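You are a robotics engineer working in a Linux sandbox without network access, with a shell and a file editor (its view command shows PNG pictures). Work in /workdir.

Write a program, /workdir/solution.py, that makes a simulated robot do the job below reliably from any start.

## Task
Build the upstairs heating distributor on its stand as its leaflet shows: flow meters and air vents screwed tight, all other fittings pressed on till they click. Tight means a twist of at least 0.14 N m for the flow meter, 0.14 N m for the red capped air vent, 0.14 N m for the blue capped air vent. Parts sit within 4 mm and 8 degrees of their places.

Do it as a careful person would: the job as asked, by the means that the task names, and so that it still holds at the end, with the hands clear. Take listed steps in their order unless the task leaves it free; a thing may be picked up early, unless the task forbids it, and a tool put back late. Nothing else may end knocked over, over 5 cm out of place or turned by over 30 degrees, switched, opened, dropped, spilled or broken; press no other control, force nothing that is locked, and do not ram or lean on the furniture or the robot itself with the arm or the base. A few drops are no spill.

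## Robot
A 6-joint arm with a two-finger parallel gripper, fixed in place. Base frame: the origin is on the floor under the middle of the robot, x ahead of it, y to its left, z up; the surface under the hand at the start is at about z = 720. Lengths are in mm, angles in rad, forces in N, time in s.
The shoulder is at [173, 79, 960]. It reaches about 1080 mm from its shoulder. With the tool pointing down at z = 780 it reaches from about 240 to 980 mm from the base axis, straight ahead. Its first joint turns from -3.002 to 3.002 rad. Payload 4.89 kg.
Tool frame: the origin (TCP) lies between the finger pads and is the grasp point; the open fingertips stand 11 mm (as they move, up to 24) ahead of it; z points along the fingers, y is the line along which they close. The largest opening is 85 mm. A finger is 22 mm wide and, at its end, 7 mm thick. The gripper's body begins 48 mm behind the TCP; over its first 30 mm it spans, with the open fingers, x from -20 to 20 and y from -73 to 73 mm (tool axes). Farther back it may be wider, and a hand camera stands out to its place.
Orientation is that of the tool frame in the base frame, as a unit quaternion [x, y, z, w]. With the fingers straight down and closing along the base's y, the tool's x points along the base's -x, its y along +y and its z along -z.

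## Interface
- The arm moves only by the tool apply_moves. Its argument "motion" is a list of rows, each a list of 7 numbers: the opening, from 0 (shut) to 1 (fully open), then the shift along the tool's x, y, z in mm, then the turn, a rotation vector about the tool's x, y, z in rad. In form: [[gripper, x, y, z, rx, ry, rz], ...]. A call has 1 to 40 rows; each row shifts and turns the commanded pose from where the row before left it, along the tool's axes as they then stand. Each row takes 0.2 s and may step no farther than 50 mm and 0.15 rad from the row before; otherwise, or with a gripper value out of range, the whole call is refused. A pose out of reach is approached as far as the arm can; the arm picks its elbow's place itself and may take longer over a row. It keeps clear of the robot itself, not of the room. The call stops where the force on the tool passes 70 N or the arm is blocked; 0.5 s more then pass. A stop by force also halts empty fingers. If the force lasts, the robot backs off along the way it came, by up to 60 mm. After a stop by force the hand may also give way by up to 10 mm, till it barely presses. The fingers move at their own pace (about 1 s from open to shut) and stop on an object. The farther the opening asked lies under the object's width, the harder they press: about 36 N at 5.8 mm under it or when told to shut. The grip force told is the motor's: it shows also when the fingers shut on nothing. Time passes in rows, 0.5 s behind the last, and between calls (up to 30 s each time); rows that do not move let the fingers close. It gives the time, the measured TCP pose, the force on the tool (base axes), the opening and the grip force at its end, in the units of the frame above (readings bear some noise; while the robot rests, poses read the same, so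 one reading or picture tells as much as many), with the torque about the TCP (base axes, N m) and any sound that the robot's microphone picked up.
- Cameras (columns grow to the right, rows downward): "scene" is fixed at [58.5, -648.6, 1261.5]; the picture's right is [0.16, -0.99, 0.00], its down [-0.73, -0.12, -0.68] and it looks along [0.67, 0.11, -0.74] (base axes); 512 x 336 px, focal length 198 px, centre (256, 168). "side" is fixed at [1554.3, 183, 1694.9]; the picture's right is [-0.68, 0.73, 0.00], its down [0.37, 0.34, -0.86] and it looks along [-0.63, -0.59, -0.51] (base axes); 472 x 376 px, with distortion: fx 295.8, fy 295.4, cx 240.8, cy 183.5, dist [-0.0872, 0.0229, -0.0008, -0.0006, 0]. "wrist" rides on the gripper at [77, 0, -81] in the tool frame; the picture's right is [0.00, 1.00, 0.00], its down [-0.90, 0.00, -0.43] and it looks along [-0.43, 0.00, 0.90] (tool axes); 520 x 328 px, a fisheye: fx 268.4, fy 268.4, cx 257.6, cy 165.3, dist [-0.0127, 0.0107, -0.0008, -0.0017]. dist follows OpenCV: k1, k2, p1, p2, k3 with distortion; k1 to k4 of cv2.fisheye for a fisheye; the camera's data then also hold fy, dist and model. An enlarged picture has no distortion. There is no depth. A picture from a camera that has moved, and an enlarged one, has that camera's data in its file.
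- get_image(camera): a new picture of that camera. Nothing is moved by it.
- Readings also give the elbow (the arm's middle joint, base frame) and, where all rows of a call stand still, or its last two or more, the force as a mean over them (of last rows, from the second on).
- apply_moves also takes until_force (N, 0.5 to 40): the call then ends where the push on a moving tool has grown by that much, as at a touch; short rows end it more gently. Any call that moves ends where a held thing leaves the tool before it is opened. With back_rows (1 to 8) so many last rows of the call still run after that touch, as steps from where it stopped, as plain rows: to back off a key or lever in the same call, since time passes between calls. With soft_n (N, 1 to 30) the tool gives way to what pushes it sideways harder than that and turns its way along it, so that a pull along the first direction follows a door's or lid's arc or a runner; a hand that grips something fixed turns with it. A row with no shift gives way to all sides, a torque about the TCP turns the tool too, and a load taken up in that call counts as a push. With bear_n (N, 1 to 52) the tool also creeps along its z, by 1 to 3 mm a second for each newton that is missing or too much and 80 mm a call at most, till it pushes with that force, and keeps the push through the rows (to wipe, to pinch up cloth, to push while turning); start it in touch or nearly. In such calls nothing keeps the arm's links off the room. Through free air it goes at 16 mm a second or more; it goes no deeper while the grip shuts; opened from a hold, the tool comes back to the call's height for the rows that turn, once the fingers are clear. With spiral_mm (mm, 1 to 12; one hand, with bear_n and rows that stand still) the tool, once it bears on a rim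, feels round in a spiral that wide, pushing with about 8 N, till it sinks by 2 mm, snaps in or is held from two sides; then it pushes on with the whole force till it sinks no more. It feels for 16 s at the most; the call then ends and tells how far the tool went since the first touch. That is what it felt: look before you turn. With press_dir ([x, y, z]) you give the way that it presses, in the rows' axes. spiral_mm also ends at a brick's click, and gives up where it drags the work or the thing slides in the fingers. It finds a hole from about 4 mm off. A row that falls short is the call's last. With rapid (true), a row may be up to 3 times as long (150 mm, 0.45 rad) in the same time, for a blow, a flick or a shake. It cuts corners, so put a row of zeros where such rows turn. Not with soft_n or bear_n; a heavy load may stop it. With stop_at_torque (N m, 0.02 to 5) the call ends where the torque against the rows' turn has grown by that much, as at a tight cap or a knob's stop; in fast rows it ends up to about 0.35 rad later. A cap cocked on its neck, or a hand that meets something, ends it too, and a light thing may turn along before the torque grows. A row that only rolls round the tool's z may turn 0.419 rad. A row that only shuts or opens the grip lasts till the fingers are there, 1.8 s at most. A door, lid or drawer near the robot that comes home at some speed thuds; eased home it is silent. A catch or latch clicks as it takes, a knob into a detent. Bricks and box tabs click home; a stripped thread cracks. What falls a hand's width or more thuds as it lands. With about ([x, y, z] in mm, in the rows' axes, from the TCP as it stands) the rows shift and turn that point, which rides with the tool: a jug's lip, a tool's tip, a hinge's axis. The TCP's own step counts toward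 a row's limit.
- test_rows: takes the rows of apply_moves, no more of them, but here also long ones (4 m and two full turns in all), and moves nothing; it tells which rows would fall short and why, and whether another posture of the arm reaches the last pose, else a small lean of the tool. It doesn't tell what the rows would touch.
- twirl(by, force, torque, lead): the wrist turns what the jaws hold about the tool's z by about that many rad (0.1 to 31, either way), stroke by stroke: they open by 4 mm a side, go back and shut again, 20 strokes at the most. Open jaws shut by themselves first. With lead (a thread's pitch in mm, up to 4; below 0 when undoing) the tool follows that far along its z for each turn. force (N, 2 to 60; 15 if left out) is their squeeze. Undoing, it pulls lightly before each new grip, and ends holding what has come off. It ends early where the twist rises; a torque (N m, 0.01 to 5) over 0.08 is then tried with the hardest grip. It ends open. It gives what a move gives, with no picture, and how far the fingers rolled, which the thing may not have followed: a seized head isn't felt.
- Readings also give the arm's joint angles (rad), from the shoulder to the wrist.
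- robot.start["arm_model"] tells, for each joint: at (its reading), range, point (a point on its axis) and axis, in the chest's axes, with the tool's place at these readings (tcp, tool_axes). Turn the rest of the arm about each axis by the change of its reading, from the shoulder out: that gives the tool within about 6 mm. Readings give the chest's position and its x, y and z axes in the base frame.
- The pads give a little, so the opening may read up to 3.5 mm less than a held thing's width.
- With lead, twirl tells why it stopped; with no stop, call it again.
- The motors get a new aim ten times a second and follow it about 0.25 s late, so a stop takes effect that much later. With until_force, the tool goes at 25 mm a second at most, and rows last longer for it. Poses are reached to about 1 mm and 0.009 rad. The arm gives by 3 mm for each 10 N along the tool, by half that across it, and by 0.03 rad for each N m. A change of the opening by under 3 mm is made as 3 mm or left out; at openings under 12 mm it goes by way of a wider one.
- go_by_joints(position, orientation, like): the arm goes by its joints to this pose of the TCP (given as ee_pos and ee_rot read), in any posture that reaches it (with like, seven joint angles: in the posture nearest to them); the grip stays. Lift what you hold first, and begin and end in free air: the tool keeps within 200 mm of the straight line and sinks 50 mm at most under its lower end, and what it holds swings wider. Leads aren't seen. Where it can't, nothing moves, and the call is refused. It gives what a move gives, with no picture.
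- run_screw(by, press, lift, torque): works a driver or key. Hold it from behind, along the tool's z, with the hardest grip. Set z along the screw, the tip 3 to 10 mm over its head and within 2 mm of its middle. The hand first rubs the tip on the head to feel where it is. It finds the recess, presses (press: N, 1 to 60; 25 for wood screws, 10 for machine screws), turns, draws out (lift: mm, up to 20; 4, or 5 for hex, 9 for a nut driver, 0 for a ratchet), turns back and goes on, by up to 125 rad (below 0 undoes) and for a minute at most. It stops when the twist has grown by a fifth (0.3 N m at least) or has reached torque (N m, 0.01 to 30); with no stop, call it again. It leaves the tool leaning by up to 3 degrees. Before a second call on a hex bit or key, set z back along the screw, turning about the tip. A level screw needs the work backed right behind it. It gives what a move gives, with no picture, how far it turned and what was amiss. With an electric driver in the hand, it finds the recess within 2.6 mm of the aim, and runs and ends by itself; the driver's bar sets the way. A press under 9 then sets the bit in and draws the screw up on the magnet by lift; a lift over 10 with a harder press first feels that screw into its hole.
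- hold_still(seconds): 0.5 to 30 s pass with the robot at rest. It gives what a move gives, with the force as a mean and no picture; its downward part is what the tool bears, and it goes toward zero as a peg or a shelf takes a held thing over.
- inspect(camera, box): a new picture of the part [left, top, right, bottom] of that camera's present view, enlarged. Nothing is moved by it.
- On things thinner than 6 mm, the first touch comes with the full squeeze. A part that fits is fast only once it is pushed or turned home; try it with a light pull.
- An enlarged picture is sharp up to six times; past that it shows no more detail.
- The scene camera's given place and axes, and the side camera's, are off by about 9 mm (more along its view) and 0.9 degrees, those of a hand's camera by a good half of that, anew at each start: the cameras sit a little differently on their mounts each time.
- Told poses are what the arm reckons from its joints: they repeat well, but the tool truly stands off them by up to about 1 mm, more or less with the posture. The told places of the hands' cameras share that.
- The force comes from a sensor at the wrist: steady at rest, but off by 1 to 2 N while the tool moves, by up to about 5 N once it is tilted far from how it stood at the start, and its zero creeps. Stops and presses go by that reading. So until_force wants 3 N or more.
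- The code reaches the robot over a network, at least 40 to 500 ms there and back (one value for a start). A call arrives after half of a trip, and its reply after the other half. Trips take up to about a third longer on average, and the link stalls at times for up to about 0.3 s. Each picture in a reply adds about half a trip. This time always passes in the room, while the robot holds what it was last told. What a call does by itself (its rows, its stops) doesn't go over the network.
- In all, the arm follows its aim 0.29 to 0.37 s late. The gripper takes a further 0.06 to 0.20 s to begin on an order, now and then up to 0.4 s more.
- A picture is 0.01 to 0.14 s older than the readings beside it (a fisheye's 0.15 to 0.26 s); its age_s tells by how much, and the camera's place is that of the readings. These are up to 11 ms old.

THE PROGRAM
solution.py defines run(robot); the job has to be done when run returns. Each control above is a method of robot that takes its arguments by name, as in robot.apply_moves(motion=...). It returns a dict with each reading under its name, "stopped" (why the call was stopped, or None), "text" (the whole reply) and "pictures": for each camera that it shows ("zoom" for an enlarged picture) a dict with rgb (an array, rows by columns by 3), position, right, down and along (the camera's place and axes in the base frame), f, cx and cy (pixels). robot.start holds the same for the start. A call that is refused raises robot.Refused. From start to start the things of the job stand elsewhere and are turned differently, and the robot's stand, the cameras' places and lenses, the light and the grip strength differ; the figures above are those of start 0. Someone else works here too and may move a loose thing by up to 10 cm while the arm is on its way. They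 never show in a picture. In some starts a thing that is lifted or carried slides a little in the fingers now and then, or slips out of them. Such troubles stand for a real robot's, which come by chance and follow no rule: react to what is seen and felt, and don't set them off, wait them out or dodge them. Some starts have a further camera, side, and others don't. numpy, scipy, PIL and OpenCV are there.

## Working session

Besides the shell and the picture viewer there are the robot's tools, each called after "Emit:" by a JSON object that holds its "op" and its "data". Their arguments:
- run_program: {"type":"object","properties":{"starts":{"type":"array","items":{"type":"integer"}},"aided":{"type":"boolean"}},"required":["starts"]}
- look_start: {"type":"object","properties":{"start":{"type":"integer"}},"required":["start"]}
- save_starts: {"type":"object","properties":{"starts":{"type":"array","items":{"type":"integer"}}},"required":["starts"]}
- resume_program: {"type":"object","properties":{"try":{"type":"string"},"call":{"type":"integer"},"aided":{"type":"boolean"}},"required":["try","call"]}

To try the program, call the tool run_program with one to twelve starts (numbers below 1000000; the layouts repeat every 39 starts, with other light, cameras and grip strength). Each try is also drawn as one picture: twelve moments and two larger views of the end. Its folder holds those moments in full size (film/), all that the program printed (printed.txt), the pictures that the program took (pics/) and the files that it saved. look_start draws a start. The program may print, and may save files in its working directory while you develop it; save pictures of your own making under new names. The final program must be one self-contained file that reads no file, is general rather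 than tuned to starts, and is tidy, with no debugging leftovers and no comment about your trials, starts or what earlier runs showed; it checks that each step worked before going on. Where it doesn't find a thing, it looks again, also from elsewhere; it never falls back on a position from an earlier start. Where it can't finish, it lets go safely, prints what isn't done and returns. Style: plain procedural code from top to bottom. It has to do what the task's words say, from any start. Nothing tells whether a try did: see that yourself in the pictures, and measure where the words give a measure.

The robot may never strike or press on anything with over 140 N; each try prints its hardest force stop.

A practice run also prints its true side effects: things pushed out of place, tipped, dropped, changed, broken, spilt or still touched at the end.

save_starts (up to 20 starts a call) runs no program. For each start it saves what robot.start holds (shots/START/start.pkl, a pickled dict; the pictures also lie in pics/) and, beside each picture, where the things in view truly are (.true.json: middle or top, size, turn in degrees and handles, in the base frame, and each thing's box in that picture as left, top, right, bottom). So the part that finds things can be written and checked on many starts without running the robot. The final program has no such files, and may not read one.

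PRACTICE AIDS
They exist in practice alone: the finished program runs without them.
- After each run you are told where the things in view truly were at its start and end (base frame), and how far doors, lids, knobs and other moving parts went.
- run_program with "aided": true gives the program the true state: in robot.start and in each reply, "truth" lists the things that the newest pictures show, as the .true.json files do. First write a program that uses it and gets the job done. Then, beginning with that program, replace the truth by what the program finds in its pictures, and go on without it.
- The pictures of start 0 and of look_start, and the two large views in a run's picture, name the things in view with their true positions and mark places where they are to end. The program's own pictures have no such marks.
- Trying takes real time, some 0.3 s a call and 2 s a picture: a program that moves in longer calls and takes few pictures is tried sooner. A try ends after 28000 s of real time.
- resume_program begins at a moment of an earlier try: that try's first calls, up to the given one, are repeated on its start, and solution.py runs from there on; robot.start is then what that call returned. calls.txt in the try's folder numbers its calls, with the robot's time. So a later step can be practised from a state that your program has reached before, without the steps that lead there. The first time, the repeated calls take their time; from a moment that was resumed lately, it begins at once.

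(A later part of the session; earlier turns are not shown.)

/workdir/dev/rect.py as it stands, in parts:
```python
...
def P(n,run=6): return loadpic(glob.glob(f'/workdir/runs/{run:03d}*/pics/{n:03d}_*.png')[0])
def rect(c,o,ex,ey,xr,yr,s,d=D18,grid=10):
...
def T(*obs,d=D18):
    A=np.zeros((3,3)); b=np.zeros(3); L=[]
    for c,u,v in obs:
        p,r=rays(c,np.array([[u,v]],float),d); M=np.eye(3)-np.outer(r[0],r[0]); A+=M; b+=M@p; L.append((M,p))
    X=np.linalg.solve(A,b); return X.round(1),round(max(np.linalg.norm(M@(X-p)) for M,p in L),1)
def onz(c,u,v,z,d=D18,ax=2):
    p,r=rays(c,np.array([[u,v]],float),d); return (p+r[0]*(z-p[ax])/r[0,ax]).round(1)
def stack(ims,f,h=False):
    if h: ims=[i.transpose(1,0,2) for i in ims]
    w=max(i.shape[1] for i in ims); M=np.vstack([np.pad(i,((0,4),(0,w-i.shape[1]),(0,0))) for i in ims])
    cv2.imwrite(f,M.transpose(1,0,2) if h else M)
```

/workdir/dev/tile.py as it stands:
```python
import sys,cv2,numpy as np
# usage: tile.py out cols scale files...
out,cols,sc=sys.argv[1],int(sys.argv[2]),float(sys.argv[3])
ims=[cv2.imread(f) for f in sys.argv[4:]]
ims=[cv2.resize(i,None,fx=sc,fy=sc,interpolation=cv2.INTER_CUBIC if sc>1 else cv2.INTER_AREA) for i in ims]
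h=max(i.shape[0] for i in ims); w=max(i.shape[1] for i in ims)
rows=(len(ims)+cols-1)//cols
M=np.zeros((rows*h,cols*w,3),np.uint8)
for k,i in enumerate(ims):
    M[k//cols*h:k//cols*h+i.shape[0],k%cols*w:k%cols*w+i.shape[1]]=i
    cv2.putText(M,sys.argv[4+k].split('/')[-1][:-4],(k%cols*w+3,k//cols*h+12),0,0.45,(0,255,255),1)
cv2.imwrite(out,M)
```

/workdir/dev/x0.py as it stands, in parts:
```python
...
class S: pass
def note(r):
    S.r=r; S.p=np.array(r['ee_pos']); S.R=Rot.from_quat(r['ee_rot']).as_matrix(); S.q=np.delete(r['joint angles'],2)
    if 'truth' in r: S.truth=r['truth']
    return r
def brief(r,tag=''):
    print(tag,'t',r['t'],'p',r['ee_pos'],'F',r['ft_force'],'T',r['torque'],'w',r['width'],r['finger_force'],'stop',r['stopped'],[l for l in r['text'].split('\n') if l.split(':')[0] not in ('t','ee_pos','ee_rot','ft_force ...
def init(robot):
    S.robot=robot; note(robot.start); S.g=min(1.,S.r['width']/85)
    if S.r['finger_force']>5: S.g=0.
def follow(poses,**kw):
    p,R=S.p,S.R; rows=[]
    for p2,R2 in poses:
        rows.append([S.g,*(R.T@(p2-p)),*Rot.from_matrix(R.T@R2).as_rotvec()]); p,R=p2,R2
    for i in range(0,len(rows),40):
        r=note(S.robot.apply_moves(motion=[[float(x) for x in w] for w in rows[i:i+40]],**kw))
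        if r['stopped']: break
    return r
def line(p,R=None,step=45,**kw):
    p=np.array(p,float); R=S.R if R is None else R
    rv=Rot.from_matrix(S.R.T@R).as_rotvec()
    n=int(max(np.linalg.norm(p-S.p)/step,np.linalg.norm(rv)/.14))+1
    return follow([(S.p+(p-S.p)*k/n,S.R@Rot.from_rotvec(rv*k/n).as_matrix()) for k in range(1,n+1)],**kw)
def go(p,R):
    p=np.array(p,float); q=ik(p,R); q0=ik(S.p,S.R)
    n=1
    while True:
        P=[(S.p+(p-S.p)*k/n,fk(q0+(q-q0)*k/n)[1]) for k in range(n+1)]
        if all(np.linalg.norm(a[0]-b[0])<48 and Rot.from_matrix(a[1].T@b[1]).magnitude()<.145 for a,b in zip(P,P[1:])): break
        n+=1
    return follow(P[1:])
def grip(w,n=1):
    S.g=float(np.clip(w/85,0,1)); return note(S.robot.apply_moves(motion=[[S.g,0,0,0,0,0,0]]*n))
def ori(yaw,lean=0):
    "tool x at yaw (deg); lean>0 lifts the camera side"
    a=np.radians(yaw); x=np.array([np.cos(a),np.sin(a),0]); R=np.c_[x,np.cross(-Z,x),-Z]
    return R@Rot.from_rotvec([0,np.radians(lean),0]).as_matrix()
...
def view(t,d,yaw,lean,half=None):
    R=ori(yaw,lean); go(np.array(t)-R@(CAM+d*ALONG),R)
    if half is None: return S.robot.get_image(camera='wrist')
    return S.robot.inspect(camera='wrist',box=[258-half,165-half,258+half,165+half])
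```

View /workdir/view/a.png

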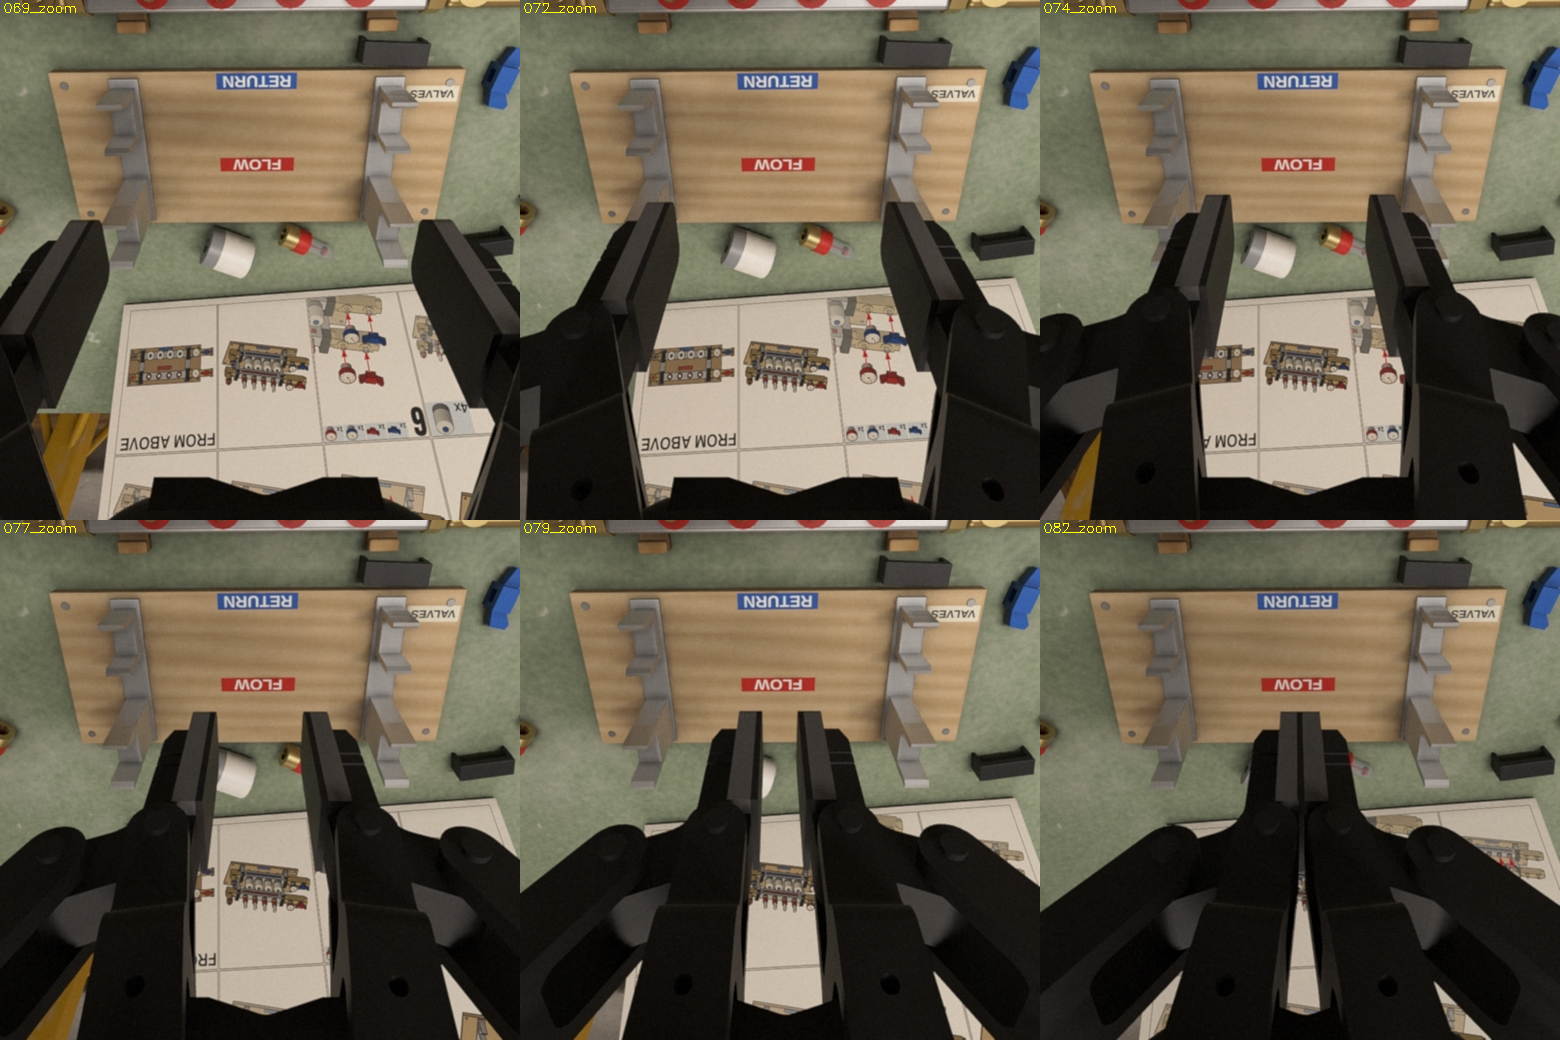

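```bash
cd /workdir; sed -i 's/^D18=.*/D18=np.array([-1.1646,-0.8232,0.3871,0.0137,-0.004,0.003])/' dev/rect.py; python3 - <<'E'
import sys; sys.path.insert(0,'/workdir/dev')
from rect import *
def c(n,k,x,y): return (P(n),(x-494*(k%4))/.95,(y-494*(k//4))/.95)
print('screw valves',T(c(5,0,87,132),c(10,1,868,103),(P(41,5),468/1.15,(686-598)/1.15)))
print('screw v back',T(c(5,0,469,132),c(10,1,832,307)))
print('screw far front',T(c(15,2,1064,121),c(20,3,1909,71)))
print('screw far back',T(c(15,2,1065,442),c(20,3,1489,74)))
print('spindle top',T(c(25,4,317,651),c(30,5,812,714)),T(c(25,4,317,861),c(30,5,799,820)))
print('pin top',T(c(25,4,139,651),c(30,5,633,719)),T(c(25,4,138,862),c(30,5,654,823)))
print('vent stud',T(c(35,6,1114,648),c(40,7,1608,730)),T(c(35,6,1115,858),c(40,7,1630,814)))
print('stud4',T(c(35,6,1389,646),c(40,7,1883,726)),T(c(35,6,1389,857),c(40,7,1855,817)))
O=np.array([710.2,-99.8,720]); a=np.radians(-89.7); ex=np.array([np.cos(a),np.sin(a),0]); ey=np.array([-np.sin(a),np.cos(a),0]); Z=np.array([0,0,1.])
ims=[rect(P(6,7),O+12.3*Z,ex,ey,(-190,190),(-90,90),4.5,grid=10)]
ims+=[np.hstack([rect(P(5),O-125*ex,ey,Z,(-90,90),(0,100),5),rect(P(20),O+125*ex,ey,Z,(-90,90),(0,100),5)])]
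stack(ims,'/workdir/view/a.png')
E
```

```text
screw valves (array([642.2,  67.9, 732.7]), np.float64(0.2))
screw v back (array([778.2,  67.8, 732.2]), np.float64(0.1))
screw far front (array([ 642.5, -268.1,  732.9]), np.float64(0.0))
screw far back (array([ 777.6, -268.1,  732.9]), np.float64(0.2))
spindle top (array([496.6, 110.2, 776.6]), np.float64(0.0)) (array([560. , 109.9, 776.4]), np.float64(0.1))
pin top (array([496.7,  56.9, 778. ]), np.float64(0.3)) (array([560. ,  56.7, 777.3]), np.float64(0.7))
vent stud (array([ 496.9, -257.1,  778.6]), np.float64(0.3)) (array([ 560.1, -257.6,  776.3]), np.float64(0.2))
stud4 (array([ 496.8, -175.1,  777.8]), np.float64(0.1)) (array([ 559.9, -175.1,  777.9]), np.float64(0.3))
```

View /workdir/view/a.png

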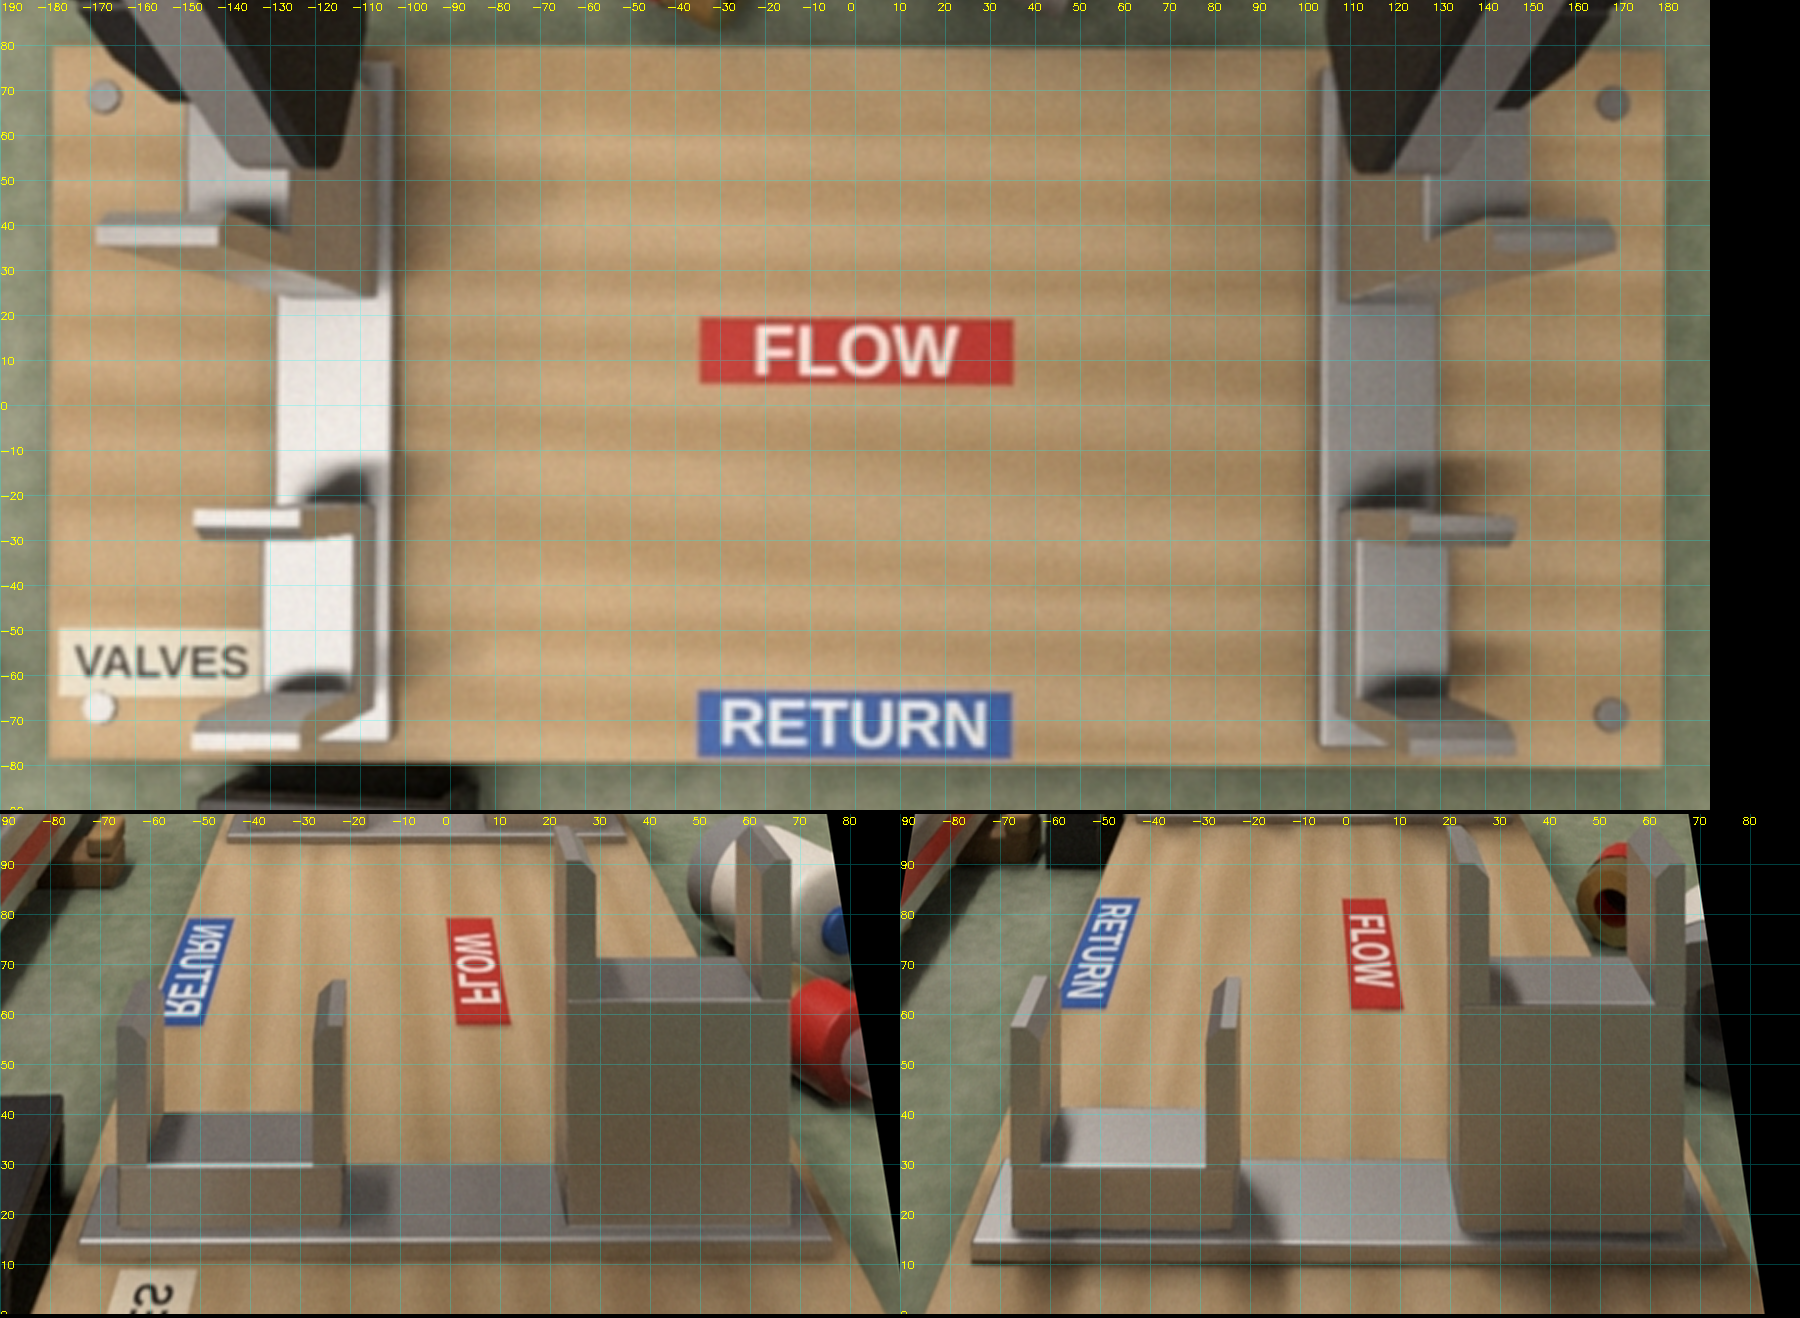

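```bash
cd /workdir; python3 - <<'E'
import sys; sys.path.insert(0,'/workdir/dev')
from rect import *
def c(n,k,x,y): return (P(n),(x-494*(k%4))/.95,(y-494*(k//4))/.95)
O=np.array([710.1,-100.1,720]); ex=np.array([0,-1.,0]); ey=np.array([1.,0,0]); Z=np.array([0,0,1.])
L=lambda X:((X[0]-O)@np.c_[ex,ey,Z],X[1])
print('leaf low R',L(T(c(114,10,1114,1220),c(119,11,1700,1282))))
print('leaf low L',L(T(c(114,10,1379,1199),c(119,11,1827,1063))))
print('leaf top R',L(T(c(114,10,1093,1430),c(119,11,1792,1453))))
def ax(yaw): a=np.radians(yaw); return np.array([np.cos(a),np.sin(a),0]),np.array([-np.sin(a),np.cos(a),0])
ims=[rect(P(54),[497,-442,733],*ax(-177),(-35,35),(-25,25),7,grid=5),rect(P(54),[502,-385,740],*ax(-177),(-35,35),(-25,25),7,grid=5),rect(P(70),[541,-319,735],*ax(-27),(-35,35),(-25,25),7,grid=5)]
print(onz(*c(85,4,92,708),736),onz(*c(105,8,421,1300),746))
i2=[rect(P(85),[642,128,736],*ax(-11),(-35,35),(-25,25),7,grid=5),rect(P(85),[642,128,733],*ax(-11),(-35,35),(-25,25),7,grid=5),rect(P(105),onz(*c(105,8,421,1300),746),*ax(0),(-35,35),(-25,25),7,grid=5)]
print('gauge',T(c(105,8,421,1300),c(109,9,908,1363)))
print('hub',T(c(85,4,50,748),c(95,6,1352,655)),T(c(85,4,68,657),c(95,6,1251,641)),T(c(85,4,118,762),c(95,6,1339,709)),T(c(85,4,137,673),c(95,6,1239,694)))
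print('wing',T(c(85,4,128,832),c(95,6,1395,719)),T(c(85,4,143,814),c(95,6,1373,721)))
i3=[rect(P(35),[528,-235,764],ex,ey,(-50,55),(-55,55),7,grid=5),rect(P(25),[528,80,764],ex,ey,(-70,70),(-55,55),7,grid=5)]
stack([np.hstack(ims),np.hstack(i2),np.hstack(i3)],'/workdir/view/a.png')
E
```

```text
leaf low R (array([154.6, 202.8,  -6.7]), np.float64(4.8))
leaf low L (array([-262. ,  163.6,    7.3]), np.float64(0.8))
leaf top R (array([142. , 352. , 263.5]), np.float64(0.4))
[638.2 111.1 736. ] [559.7 215.3 746. ]
gauge (array([559.7, 215.1, 748.8]), np.float64(0.2))
hub (array([638. , 101.5, 744. ]), np.float64(9.8)) (array([637.3, 105.1, 737.1]), np.float64(11.1)) (array([640.4, 117.1, 744.8]), np.float64(10.7)) (array([640.4, 121.4, 736.7]), np.float64(10.4))
wing (array([642.7, 116.1, 753.9]), np.float64(24.1)) (array([642.7, 120.4, 748.8]), np.float64(20.4))
```

View /workdir/view/a.png

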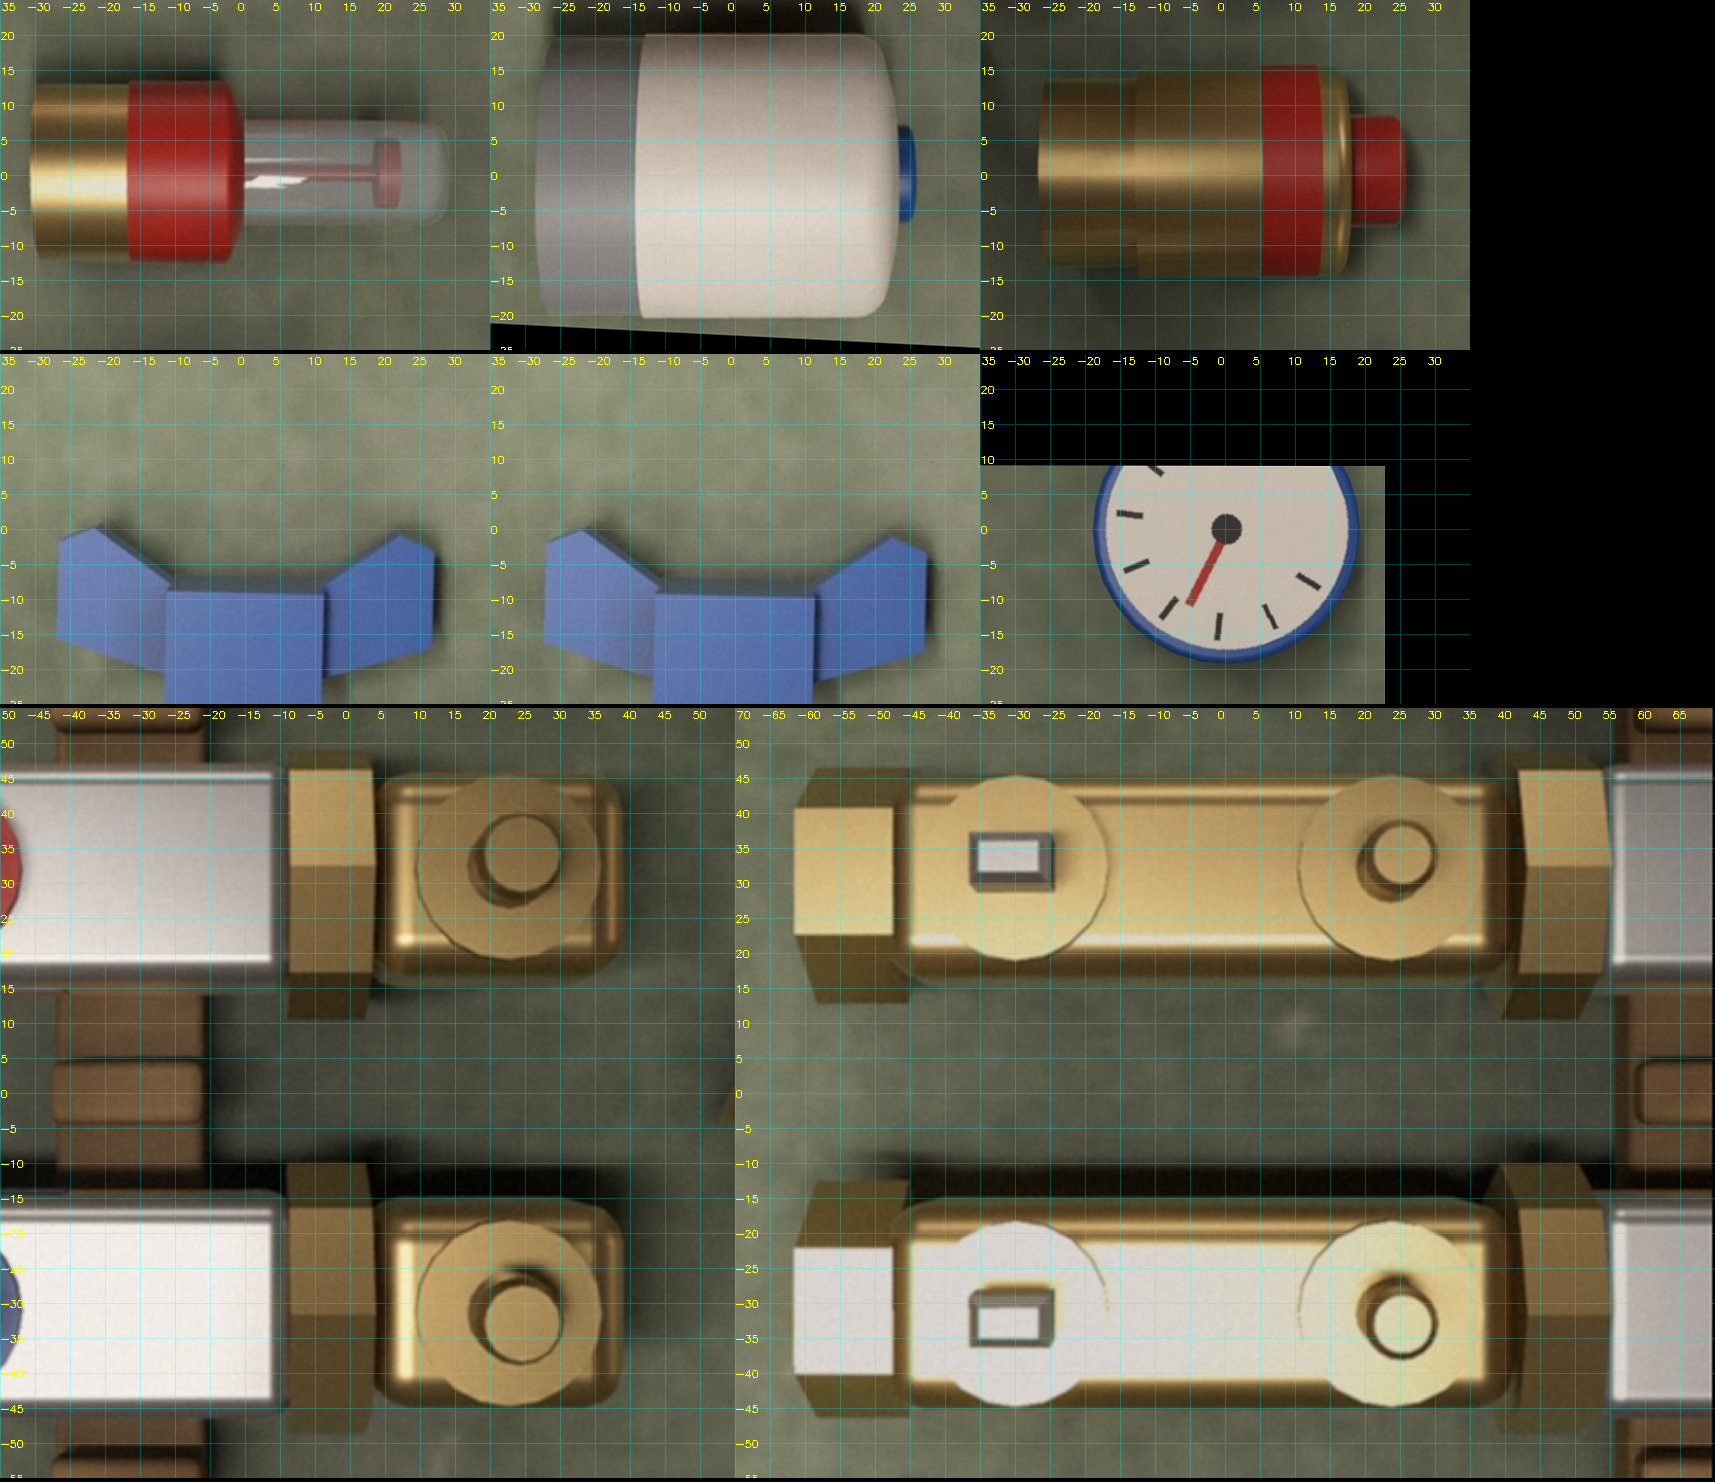

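```bash
cd /workdir; python3 - <<'E'
s=open('dev/x0.py').read()
s=s.replace('''    S.r=r; S.p=np.array(r['ee_pos']); S.R=Rot.from_quat(r['ee_rot']).as_matrix(); S.q=np.delete(r['joint angles'],2)
''','''    S.r=r; S.mp=np.array(r['ee_pos']); S.mR=Rot.from_quat(r['ee_rot']).as_matrix(); S.q=np.delete(r['joint angles'],2)
    if sync: S.p,S.R=S.mp,S.mR
''').replace('def note(r):','def note(r,sync=True):')
s=s.replace('''        r=note(S.robot.apply_moves(motion=[[float(x) for x in w] for w in rows[i:i+40]],**kw))
        if r['stopped']: break
    return r''','''        r=note(S.robot.apply_moves(motion=[[float(x) for x in w] for w in rows[i:i+40]],**kw))
        if r['stopped']: return r
    if 'bear_n' not in kw and 'soft_n' not in kw:
        e=S.mp-p; S.p=S.mp-np.clip(e,-.7,.7)
        e=Rot.from_matrix(S.mR@R.T).as_rotvec(); S.R=Rot.from_rotvec(e-np.clip(e,-.007,.007)).as_matrix()@R
    return r''')
s=s.replace("return note(S.robot.apply_moves(motion=[[S.g,0,0,0,0,0,0]]*n))","return note(S.robot.apply_moves(motion=[[S.g,0,0,0,0,0,0]]*n),False)")
s+='''
O=np.array([710.1,-100.1,720]); ex=np.array([0,-1.,0]); ey=np.array([1.,0,0])
def W(x,y,z): return O+x*ex+y*ey+z*Z
def up(z): return line(np.r_[S.p[:2],z],S.R)
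def over(p,R,z=900):
    if S.p[2]<z: up(z)
    go(np.r_[p[:2],z],R)
def snap(box=(130,130,390,328)):
    time.sleep(.4); return S.robot.inspect(camera='wrist',box=list(box))
def still(n=3,**kw): return note(S.robot.apply_moves(motion=[[S.g,0,0,0,0,0,0]]*n,**kw),bool(kw))
def ext(cam,P,h):
    c=S.cams[cam]; d=np.array(P)-c['position']; u=c['cx']+c['f']*(d@c['right'])/(d@c['along']); v=c['cy']+c['f']*(d@c['down'])/(d@c['along'])
    S.robot.inspect(camera=cam,box=[int(u-h),int(v-h),int(u+h),int(v+h)])
S.cams={'scene':dict(position=np.array([1428.0,1554.7,1952.9]),right=np.array([-0.9965,0.083,0.0]),down=np.array([0.0369,0.4432,-0.8956]),along=np.array([-0.0743,-0.8926,-0.4448]),f=383.,cx=256,cy=168)}
def tip(w): return 11+np.sqrt(57.5**2-(37-(85-w)/2)**2)-44
'''
open('dev/x0.py','w').write(s)
E
cat dev/x0.py > solution.py; cat >> solution.py <<'E'
def run(robot):
    init(robot)
    R=ori(90)
    for y0,y1,dz in ((-150.1,45,49),(-213.3,-45,17)):
        p=W(-35,y0,42); S.g=48/85; over(p,R); brief(still(),'free')
        line(p+30*Z,R); brief(line(p,R,until_force=8),'down'); brief(grip(0),'grip'); brief(still(),'still')
        up(800); brief(still(),'lifted'); snap()
        q=W(-35,y1,42+dz); over(q,R,880); brief(still(),'over'); line(q+33*Z,R); snap()
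        brief(line(q-6*Z,R,step=4,until_force=8),'set'); brief(still(),'still'); print(q)
        brief(grip(46),'open'); up(900)
    view(W(-35,0,70),330,180,25); snap((110,40,400,290))
    view(W(-115,-45,60),200,90,25); snap((200,110,320,230))
    view(W(115,45,90),200,-90,25); snap((200,110,320,230))
    R=ori(41); p=np.array([757,193,720+6+tip(55)]); S.g=70/85; over(p,R); line(p+30*Z,R); brief(line(p,R,until_force=8),'down'); brief(grip(0),'grip')
    up(800); snap()
    R=ori(90); q=W(-115,45,93+6-23+6+tip(55)); over(q,R); line(q+25*Z,R); snap()
    for k in range(6):
        brief(line(S.p-(20 if k==0 else 4)*Z,R,step=2,until_force=6),'push')
        if S.r['ft_force'][2]>35: break
    print(q); snap(); brief(grip(70),'open'); up(900)
    view(W(-115,45,90),200,90,-30); snap((200,110,320,230))
E
```

```text
(no output)
```

Emit:
{"op": "run_program", "data": {"starts": [18], "aided": true}}

```text
start 18: the program ran to its end; ended at 112 s after 67 calls; force stops 0; side effects: none; picture: runs/008_start18/film.png
truly, at the start (base frame, mm): flow bar middle [559.0, -66.0, 750.0], turned -90.0 degrees; return bar middle [496.0, -66.0, 750.0], turned -90.0 degrees; saddle clip middle [809.0, 303.0, 731.0], turned -139.0 degrees; saddle clip middle [757.0, 193.0, 731.0], turned 41.0 degrees; saddle clip middle [614.0, 14.0, 731.0], turned -3.0 degrees; saddle clip middle [819.0, 134.0, 731.0], turned -170.0 degrees; flow meter middle [795.0, -374.0, 733.0], turned -37.0 degrees; flow meter middle [818.0, -48.0, 733.0], turned 61.0 degrees; flow meter middle [497.0, -442.0, 733.0], turned -177.0 degrees; flow meter middle [643.0, -391.0, 733.0], turned 6.0 degrees; red capped air vent middle [541.0, -319.0, 735.0], turned -27.0 degrees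; blue capped air vent middle [519.0, 334.0, 735.0], turned 129.0 degrees; valve actuator middle [823.0, -129.0, 740.0], turned 64.0 degrees; valve actuator middle [637.0, -459.0, 740.0], turned -137.0 degrees; valve actuator middle [502.0, -385.0, 740.0], turned -177.0 degrees; valve actuator middle [694.0, -538.0, 740.0], turned -18.0 degrees
truly, at the end (base frame, mm): flow bar middle [755.0, -67.0, 800.0], turned -90.0 degrees; return bar middle [666.0, -66.0, 767.0], turned -90.0 degrees; saddle clip middle [809.0, 303.0, 731.0], turned -139.0 degrees; saddle clip middle [755.0, 15.0, 811.0], turned 90.0 degrees; saddle clip middle [614.0, 14.0, 731.0], turned -3.0 degrees; saddle clip middle [819.0, 134.0, 731.0], turned -170.0 degrees; flow meter middle [795.0, -374.0, 733.0], turned -37.0 degrees; flow meter middle [818.0, -48.0, 733.0], turned 61.0 degrees; flow meter middle [497.0, -442.0, 733.0], turned -177.0 degrees; flow meter middle [643.0, -391.0, 733.0], turned 6.0 degrees; red capped air vent middle [541.0, -319.0, 735.0], turned -27.0 degrees; blue capped air vent middle [519.0, 334.0, 735.0], turned 129.0 degrees; valve actuator middle [823.0, -129.0, 740.0], turned 64.0 degrees; valve actuator middle [637.0, -459.0, 740.0], turned -137.0 degrees; valve actuator middle [502.0, -385.0, 740.0], turned -177.0 degrees; valve actuator middle [694.0, -538.0, 740.0], turned -18.0 degrees
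"]
still t 55.3 p [665.7, -65.3, 778.5] F [-1.0, 0.4, -5.7] T [-0.06, -0.04, 0.13] w 31.9 43.7 stop None ['mean force: [-0.55, 0.19, -6.07]']
[665.1 -65.1 779. ]
open t 56.8 p [665.7, -65.3, 778.6] F [0.0, 0.1, -0.1] T [-0.01, 0.01, 0.0] w 46.5 0.1 stop None ['mean force: [-0.32, 0.2, -1.51]']
down t 84.7 p [756.7, 192.1, 745.4] F [-0.1, 0.1, -0.3] T [-0.01, -0.02, -0.01] w 70.4 0.1 stop None []
grip t 86.4 p [756.8, 192.1, 745.7] F [-0.1, 0.4, 0.0] T [-0.05, -0.01, 0.01] w 54.2 42.5 stop None ['mean force: [0.03, 0.09, -0.02]']
push t 97.4 p [754.7, 14.4, 826.8] F [-0.3, 0.4, 0.0] T [-0.06, -0.04, 0.0] w 54.2 42.2 stop None []
push t 98.8 p [754.8, 14.6, 825.0] F [-1.2, 0.0, 4.6] T [0.01, -0.05, 0.01] w 54.2 42.6 stop None []
push t 100.4 p [755.0, 14.6, 825.0] F [-0.5, 0.5, 0.7] T [-0.08, -0.07, -0.01] w 54.2 41.7 stop stopped in row 3: the force on the tool changed by as much as was asked; the commanded pose now lies on the row's line, as far along as the tool got ["stopped in row 3: the force on the tool changed by as much as was asked; the commanded pose now lies on the row's line, as far along as the tool got"]
push t 101.9 p [755.0, 14.6, 825.0] F [-0.2, 0.3, 0.6] T [-0.03, -0.04, -0.01] w 54.2 42.4 stop stopped in row 3: the force on the tool changed by as much as was asked; the commanded pose now lies on the row's line, as far along as the tool got ["stopped in row 3: the force on the tool changed by as much as was asked; the commanded pose now lies on the row's line, as far along as the tool got"]
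push t 103.6 p [755.1, 14.5, 825.1] F [0.1, -0.1, 0.7] T [0.02, 0.0, 0.0] w 54.2 42.4 stop stopped in row 3: the force on the tool changed by as much as was asked; the commanded pose now lies on the row's line, as far along as the tool got ["stopped in row 3: the force on the tool changed by as much as was asked; the commanded pose now lies on the row's line, as far along as the tool got"]
push t 105.1 p [755.2, 14.5, 825.0] F [-0.5, 0.2, 0.6] T [-0.01, -0.07, -0.01] w 54.2 41.9 stop stopped in row 3: the force on the tool changed by as much as was asked; the commanded pose now lies on the row's line, as far along as the tool got ["stopped in row 3: the force on the tool changed by as much as was asked; the commanded pose now lies on the row's line, as far along as the tool got"]
[755.1         14.9        822.12485294]
open t 107.5 p [755.2, 14.5, 825.1] F [0.0, 0.0, -0.1] T [0.02, -0.01, -0.01] w 70.4 0.1 stop None ['mean force: [-0.3, -0.16, 0.16]']
```

```bash
cd /workdir; cd runs/008*/pics; python3 /workdir/dev/tile.py /workdir/view/a.png 4 .8 $(ls *zoom.png); head -5 ../printed.txt; tail -1 ../calls.txt
```

```text
free t 4.5 p [559.7, -65.0, 900.1] F [0.2, -0.1, -0.2] T [0.01, 0.01, 0.0] w 48.4 0.1 stop None ['mean force: [-0.04, -0.02, -0.1]']
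down t 8.1 p [559.4, -64.8, 762.3] F [0.0, 0.2, 0.0] T [-0.03, -0.01, 0.01] w 48.4 0.0 stop None []
grip t 9.8 p [559.5, -64.8, 762.4] F [0.2, 0.5, -0.2] T [0.04, -0.05, 0.0] w 31.9 44.1 stop None ['mean force: [0.2, 0.44, -0.01]']
still t 11.3 p [559.4, -64.8, 762.4] F [-0.5, 0.8, 0.6] T [-0.12, -0.02, 0.04] w 31.9 43.8 stop None ['mean force: [0.19, 0.41, 0.22]']
lifted t 13.9 p [559.8, -65.6, 799.7] F [0.0, 0.0, -7.7] T [0.05, 0.0, -0.03] w 31.9 43.6 stop None ['mean force: [0.05, 0.26, -7.92]']
67 111.6 s inspect
```

View /workdir/view/a.png

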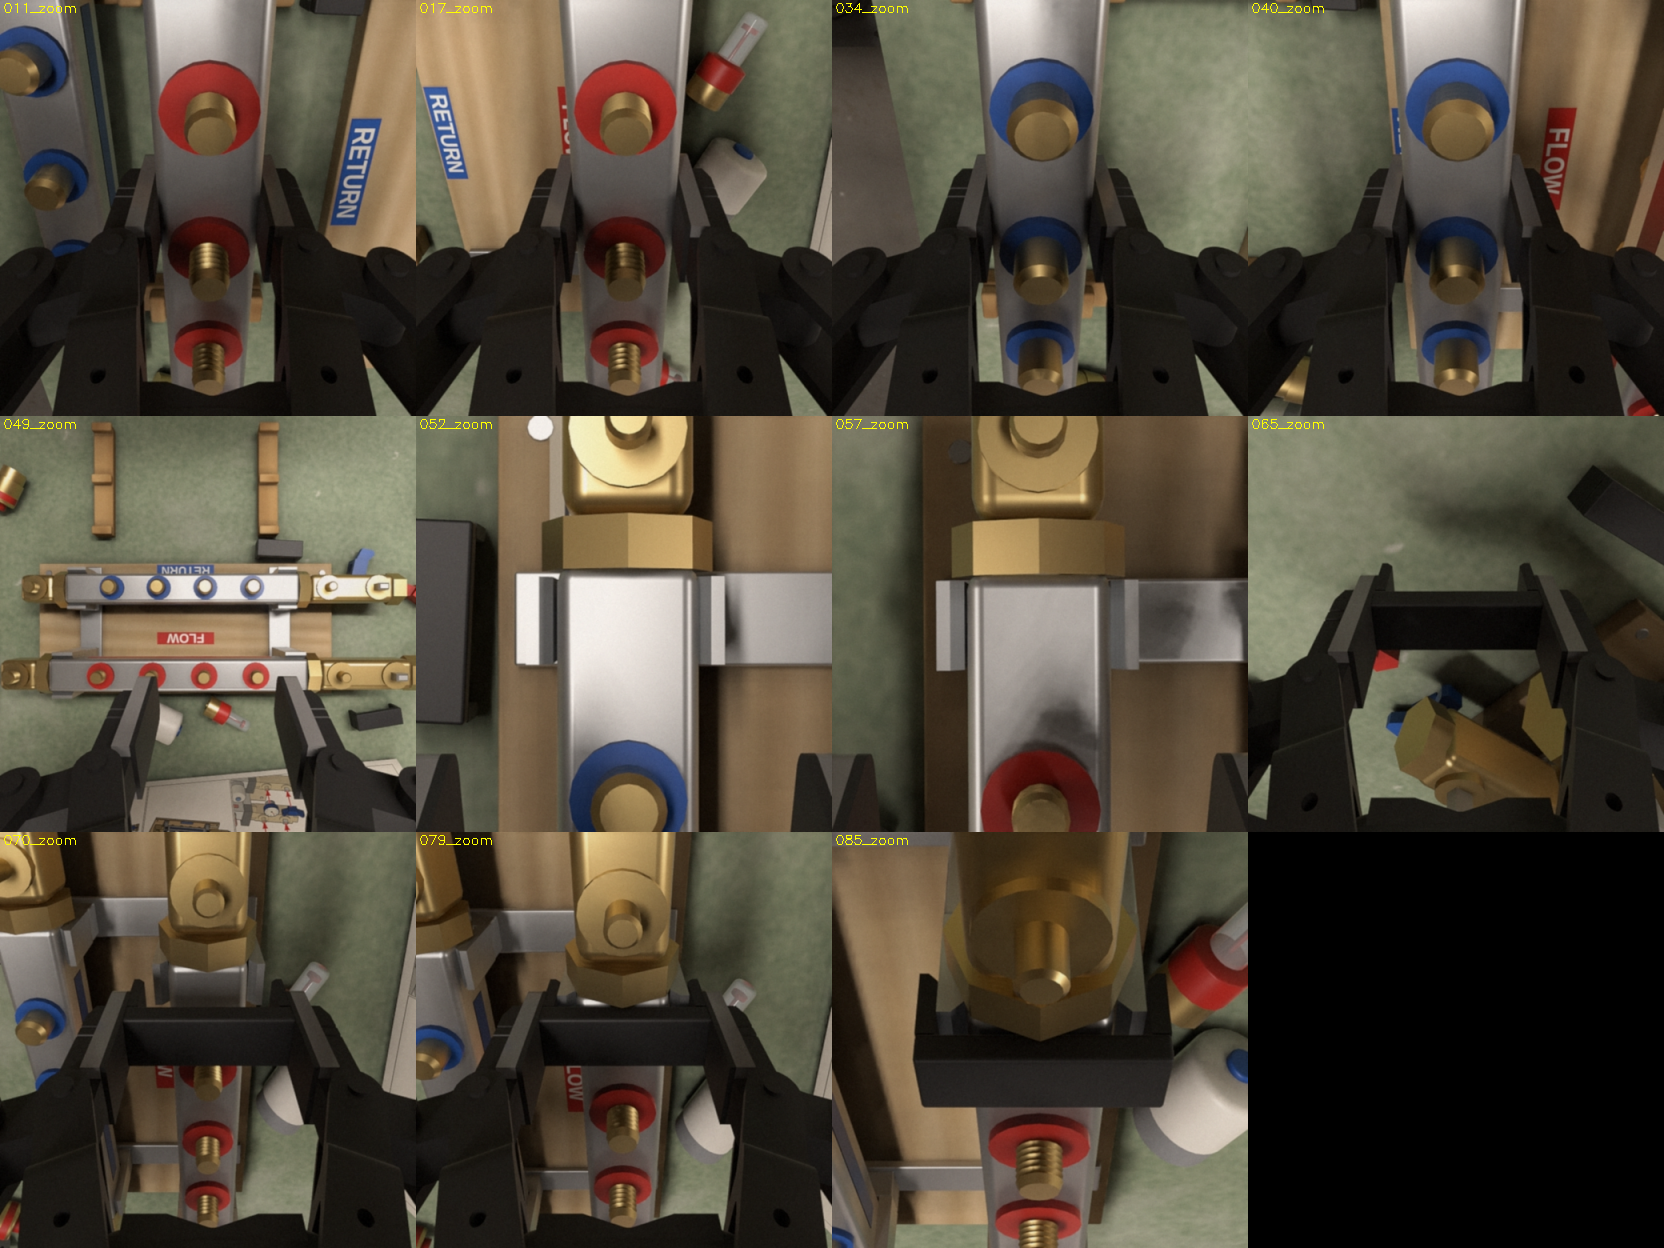

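```bash
cd /workdir; sed -n '6,9p;15,18p' runs/008*/printed.txt | cut -c1-260; python3 - <<'E'
s=open('dev/x0.py').read()
a=s.index('def brief'); b=s.index('def init')
s=s[:a]+'''def brief(r,tag=''):
    print(tag,'t',r['t'],'p',r['ee_pos'],'F',r.get('mean force',r['ft_force']),'T',r['torque'],'w',r['width'],r['finger_force'],'STOP' if r['stopped'] else '',[l[:330] for l in r['text'].split('\\n') if l.split(':')[0] not in ('t','ee_pos','ee_rot','ft_force','torque','width','finger_force','joint angles','elbow','chest position','chest axes','mean force',"joints allow a turn about the tool's z of") and 'changed by as much' not in l])
def tru(name,near):
    t=min((t for t in S.truth if t['name']==name),key=lambda t:np.linalg.norm(np.array(t['centre'][:2])-near[:2])); print('   truth',name,t['centre'],t['yaw'],t['tilt']); return t
'''+s[b:]
open('dev/x0.py','w').write(s)
E
cat dev/x0.py > solution.py; cat >> solution.py <<'E'
def run(robot):
    note(robot.hold_still(seconds=.5)); S.robot=robot; S.g=70/85
    R=ori(90); q=W(-115,45,93+6-23+6+tip(55)+3); over(q,R); line(q,R); grip(0)
    for k in range(5):
        brief(line(S.p-2*Z,R,step=1),'push')
        if S.r['ft_force'][2]>30: break
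    grip(70); up(900)
    # meter at 643,-391 yaw 6 (top outward): pick from the top side with the camera low
    c=np.array([643,-391,733.]); a=np.radians(6); d=np.array([np.cos(a),np.sin(a),0])
    R=ori(6,-32); g=c+d*(18-29); p=g-R[:,2]*14
    S.g=45/85; over(p,R); line(p-40*R[:,2],R); brief(line(p,R,until_force=6),'down'); brief(grip(0),'grip'); up(790); snap()
    ext('scene',S.p+30*Z,25)
    up(860)
    R=ori(90,58); b=np.array([640,-330,720.]); b=W(330,-20,0); p=b+18*Z-R[:,2]*14
    over(p,R,860); line(p+12*Z,R); ext('scene',S.p+30*Z,25); brief(line(p-4*Z,R,step=2,until_force=4),'set'); print(p); brief(grip(45),'open'); line(S.p-40*R[:,2],R); up(880)
    view(b+25*Z,190,180,0); snap((200,110,320,230)); tru('flow meter',b)
    R=ori(180); p=b+(17+tip(26))*Z; over(p,R,860); line(p+40*Z,R); brief(line(p,R,until_force=6),'down'); brief(grip(0),'grip'); up(900); snap()
    q=W(-25,45,95+17+tip(26)); over(q,R,920); line(q+22*Z,R); snap(); brief(line(q,R,step=2,until_force=4),'touch'); print(q); snap()
    brief(note(robot.twirl(by=12,force=15,torque=.2,lead=2)),'twirl'); snap(); tru('flow meter',q)
E
```

```text
over t 19.6 p [755.2, -64.7, 880.0] F [-0.5, 0.4, -7.3] T [-0.01, -0.07, -0.01] w 31.9 44.1 stop None ['mean force: [-0.58, 0.18, -7.43]']
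set t 24.5 p [754.6, -64.7, 812.4] F [-0.5, 0.1, -5.2] T [-0.02, -0.03, 0.04] w 31.9 43.9 stop stopped in row 10: the force on the tool changed by as much as was asked; the commanded pose now lies on the row's line, as far along as the tool got ["stopped in ro
still t 25.9 p [754.7, -64.7, 812.4] F [-0.5, -0.2, -6.2] T [0.02, -0.03, 0.0] w 31.9 44.0 stop None ['mean force: [-0.42, 0.04, -5.97]']
[755.1 -65.1 811. ]
lifted t 43.1 p [497.4, -66.4, 800.3] F [-0.7, 0.4, -7.5] T [-0.02, -0.09, -0.02] w 31.9 43.5 stop None ['mean force: [-0.61, 0.25, -7.69]']
over t 48.6 p [665.6, -65.1, 879.6] F [-0.2, 0.2, -7.6] T [0.02, -0.03, -0.01] w 31.9 43.9 stop None ['mean force: [-0.31, 0.15, -7.55]']
set t 53.8 p [665.6, -65.2, 778.5] F [-0.5, 0.5, -5.3] T [-0.19, -0.03, -0.02] w 31.9 44.4 stop stopped in row 10: the force on the tool changed by as much as was asked; the commanded pose now lies on the row's line, as far along as the tool got ["stopped in r
still t 55.3 p [665.7, -65.3, 778.5] F [-1.0, 0.4, -5.7] T [-0.06, -0.04, 0.13] w 31.9 43.7 stop None ['mean force: [-0.55, 0.19, -6.07]']
```

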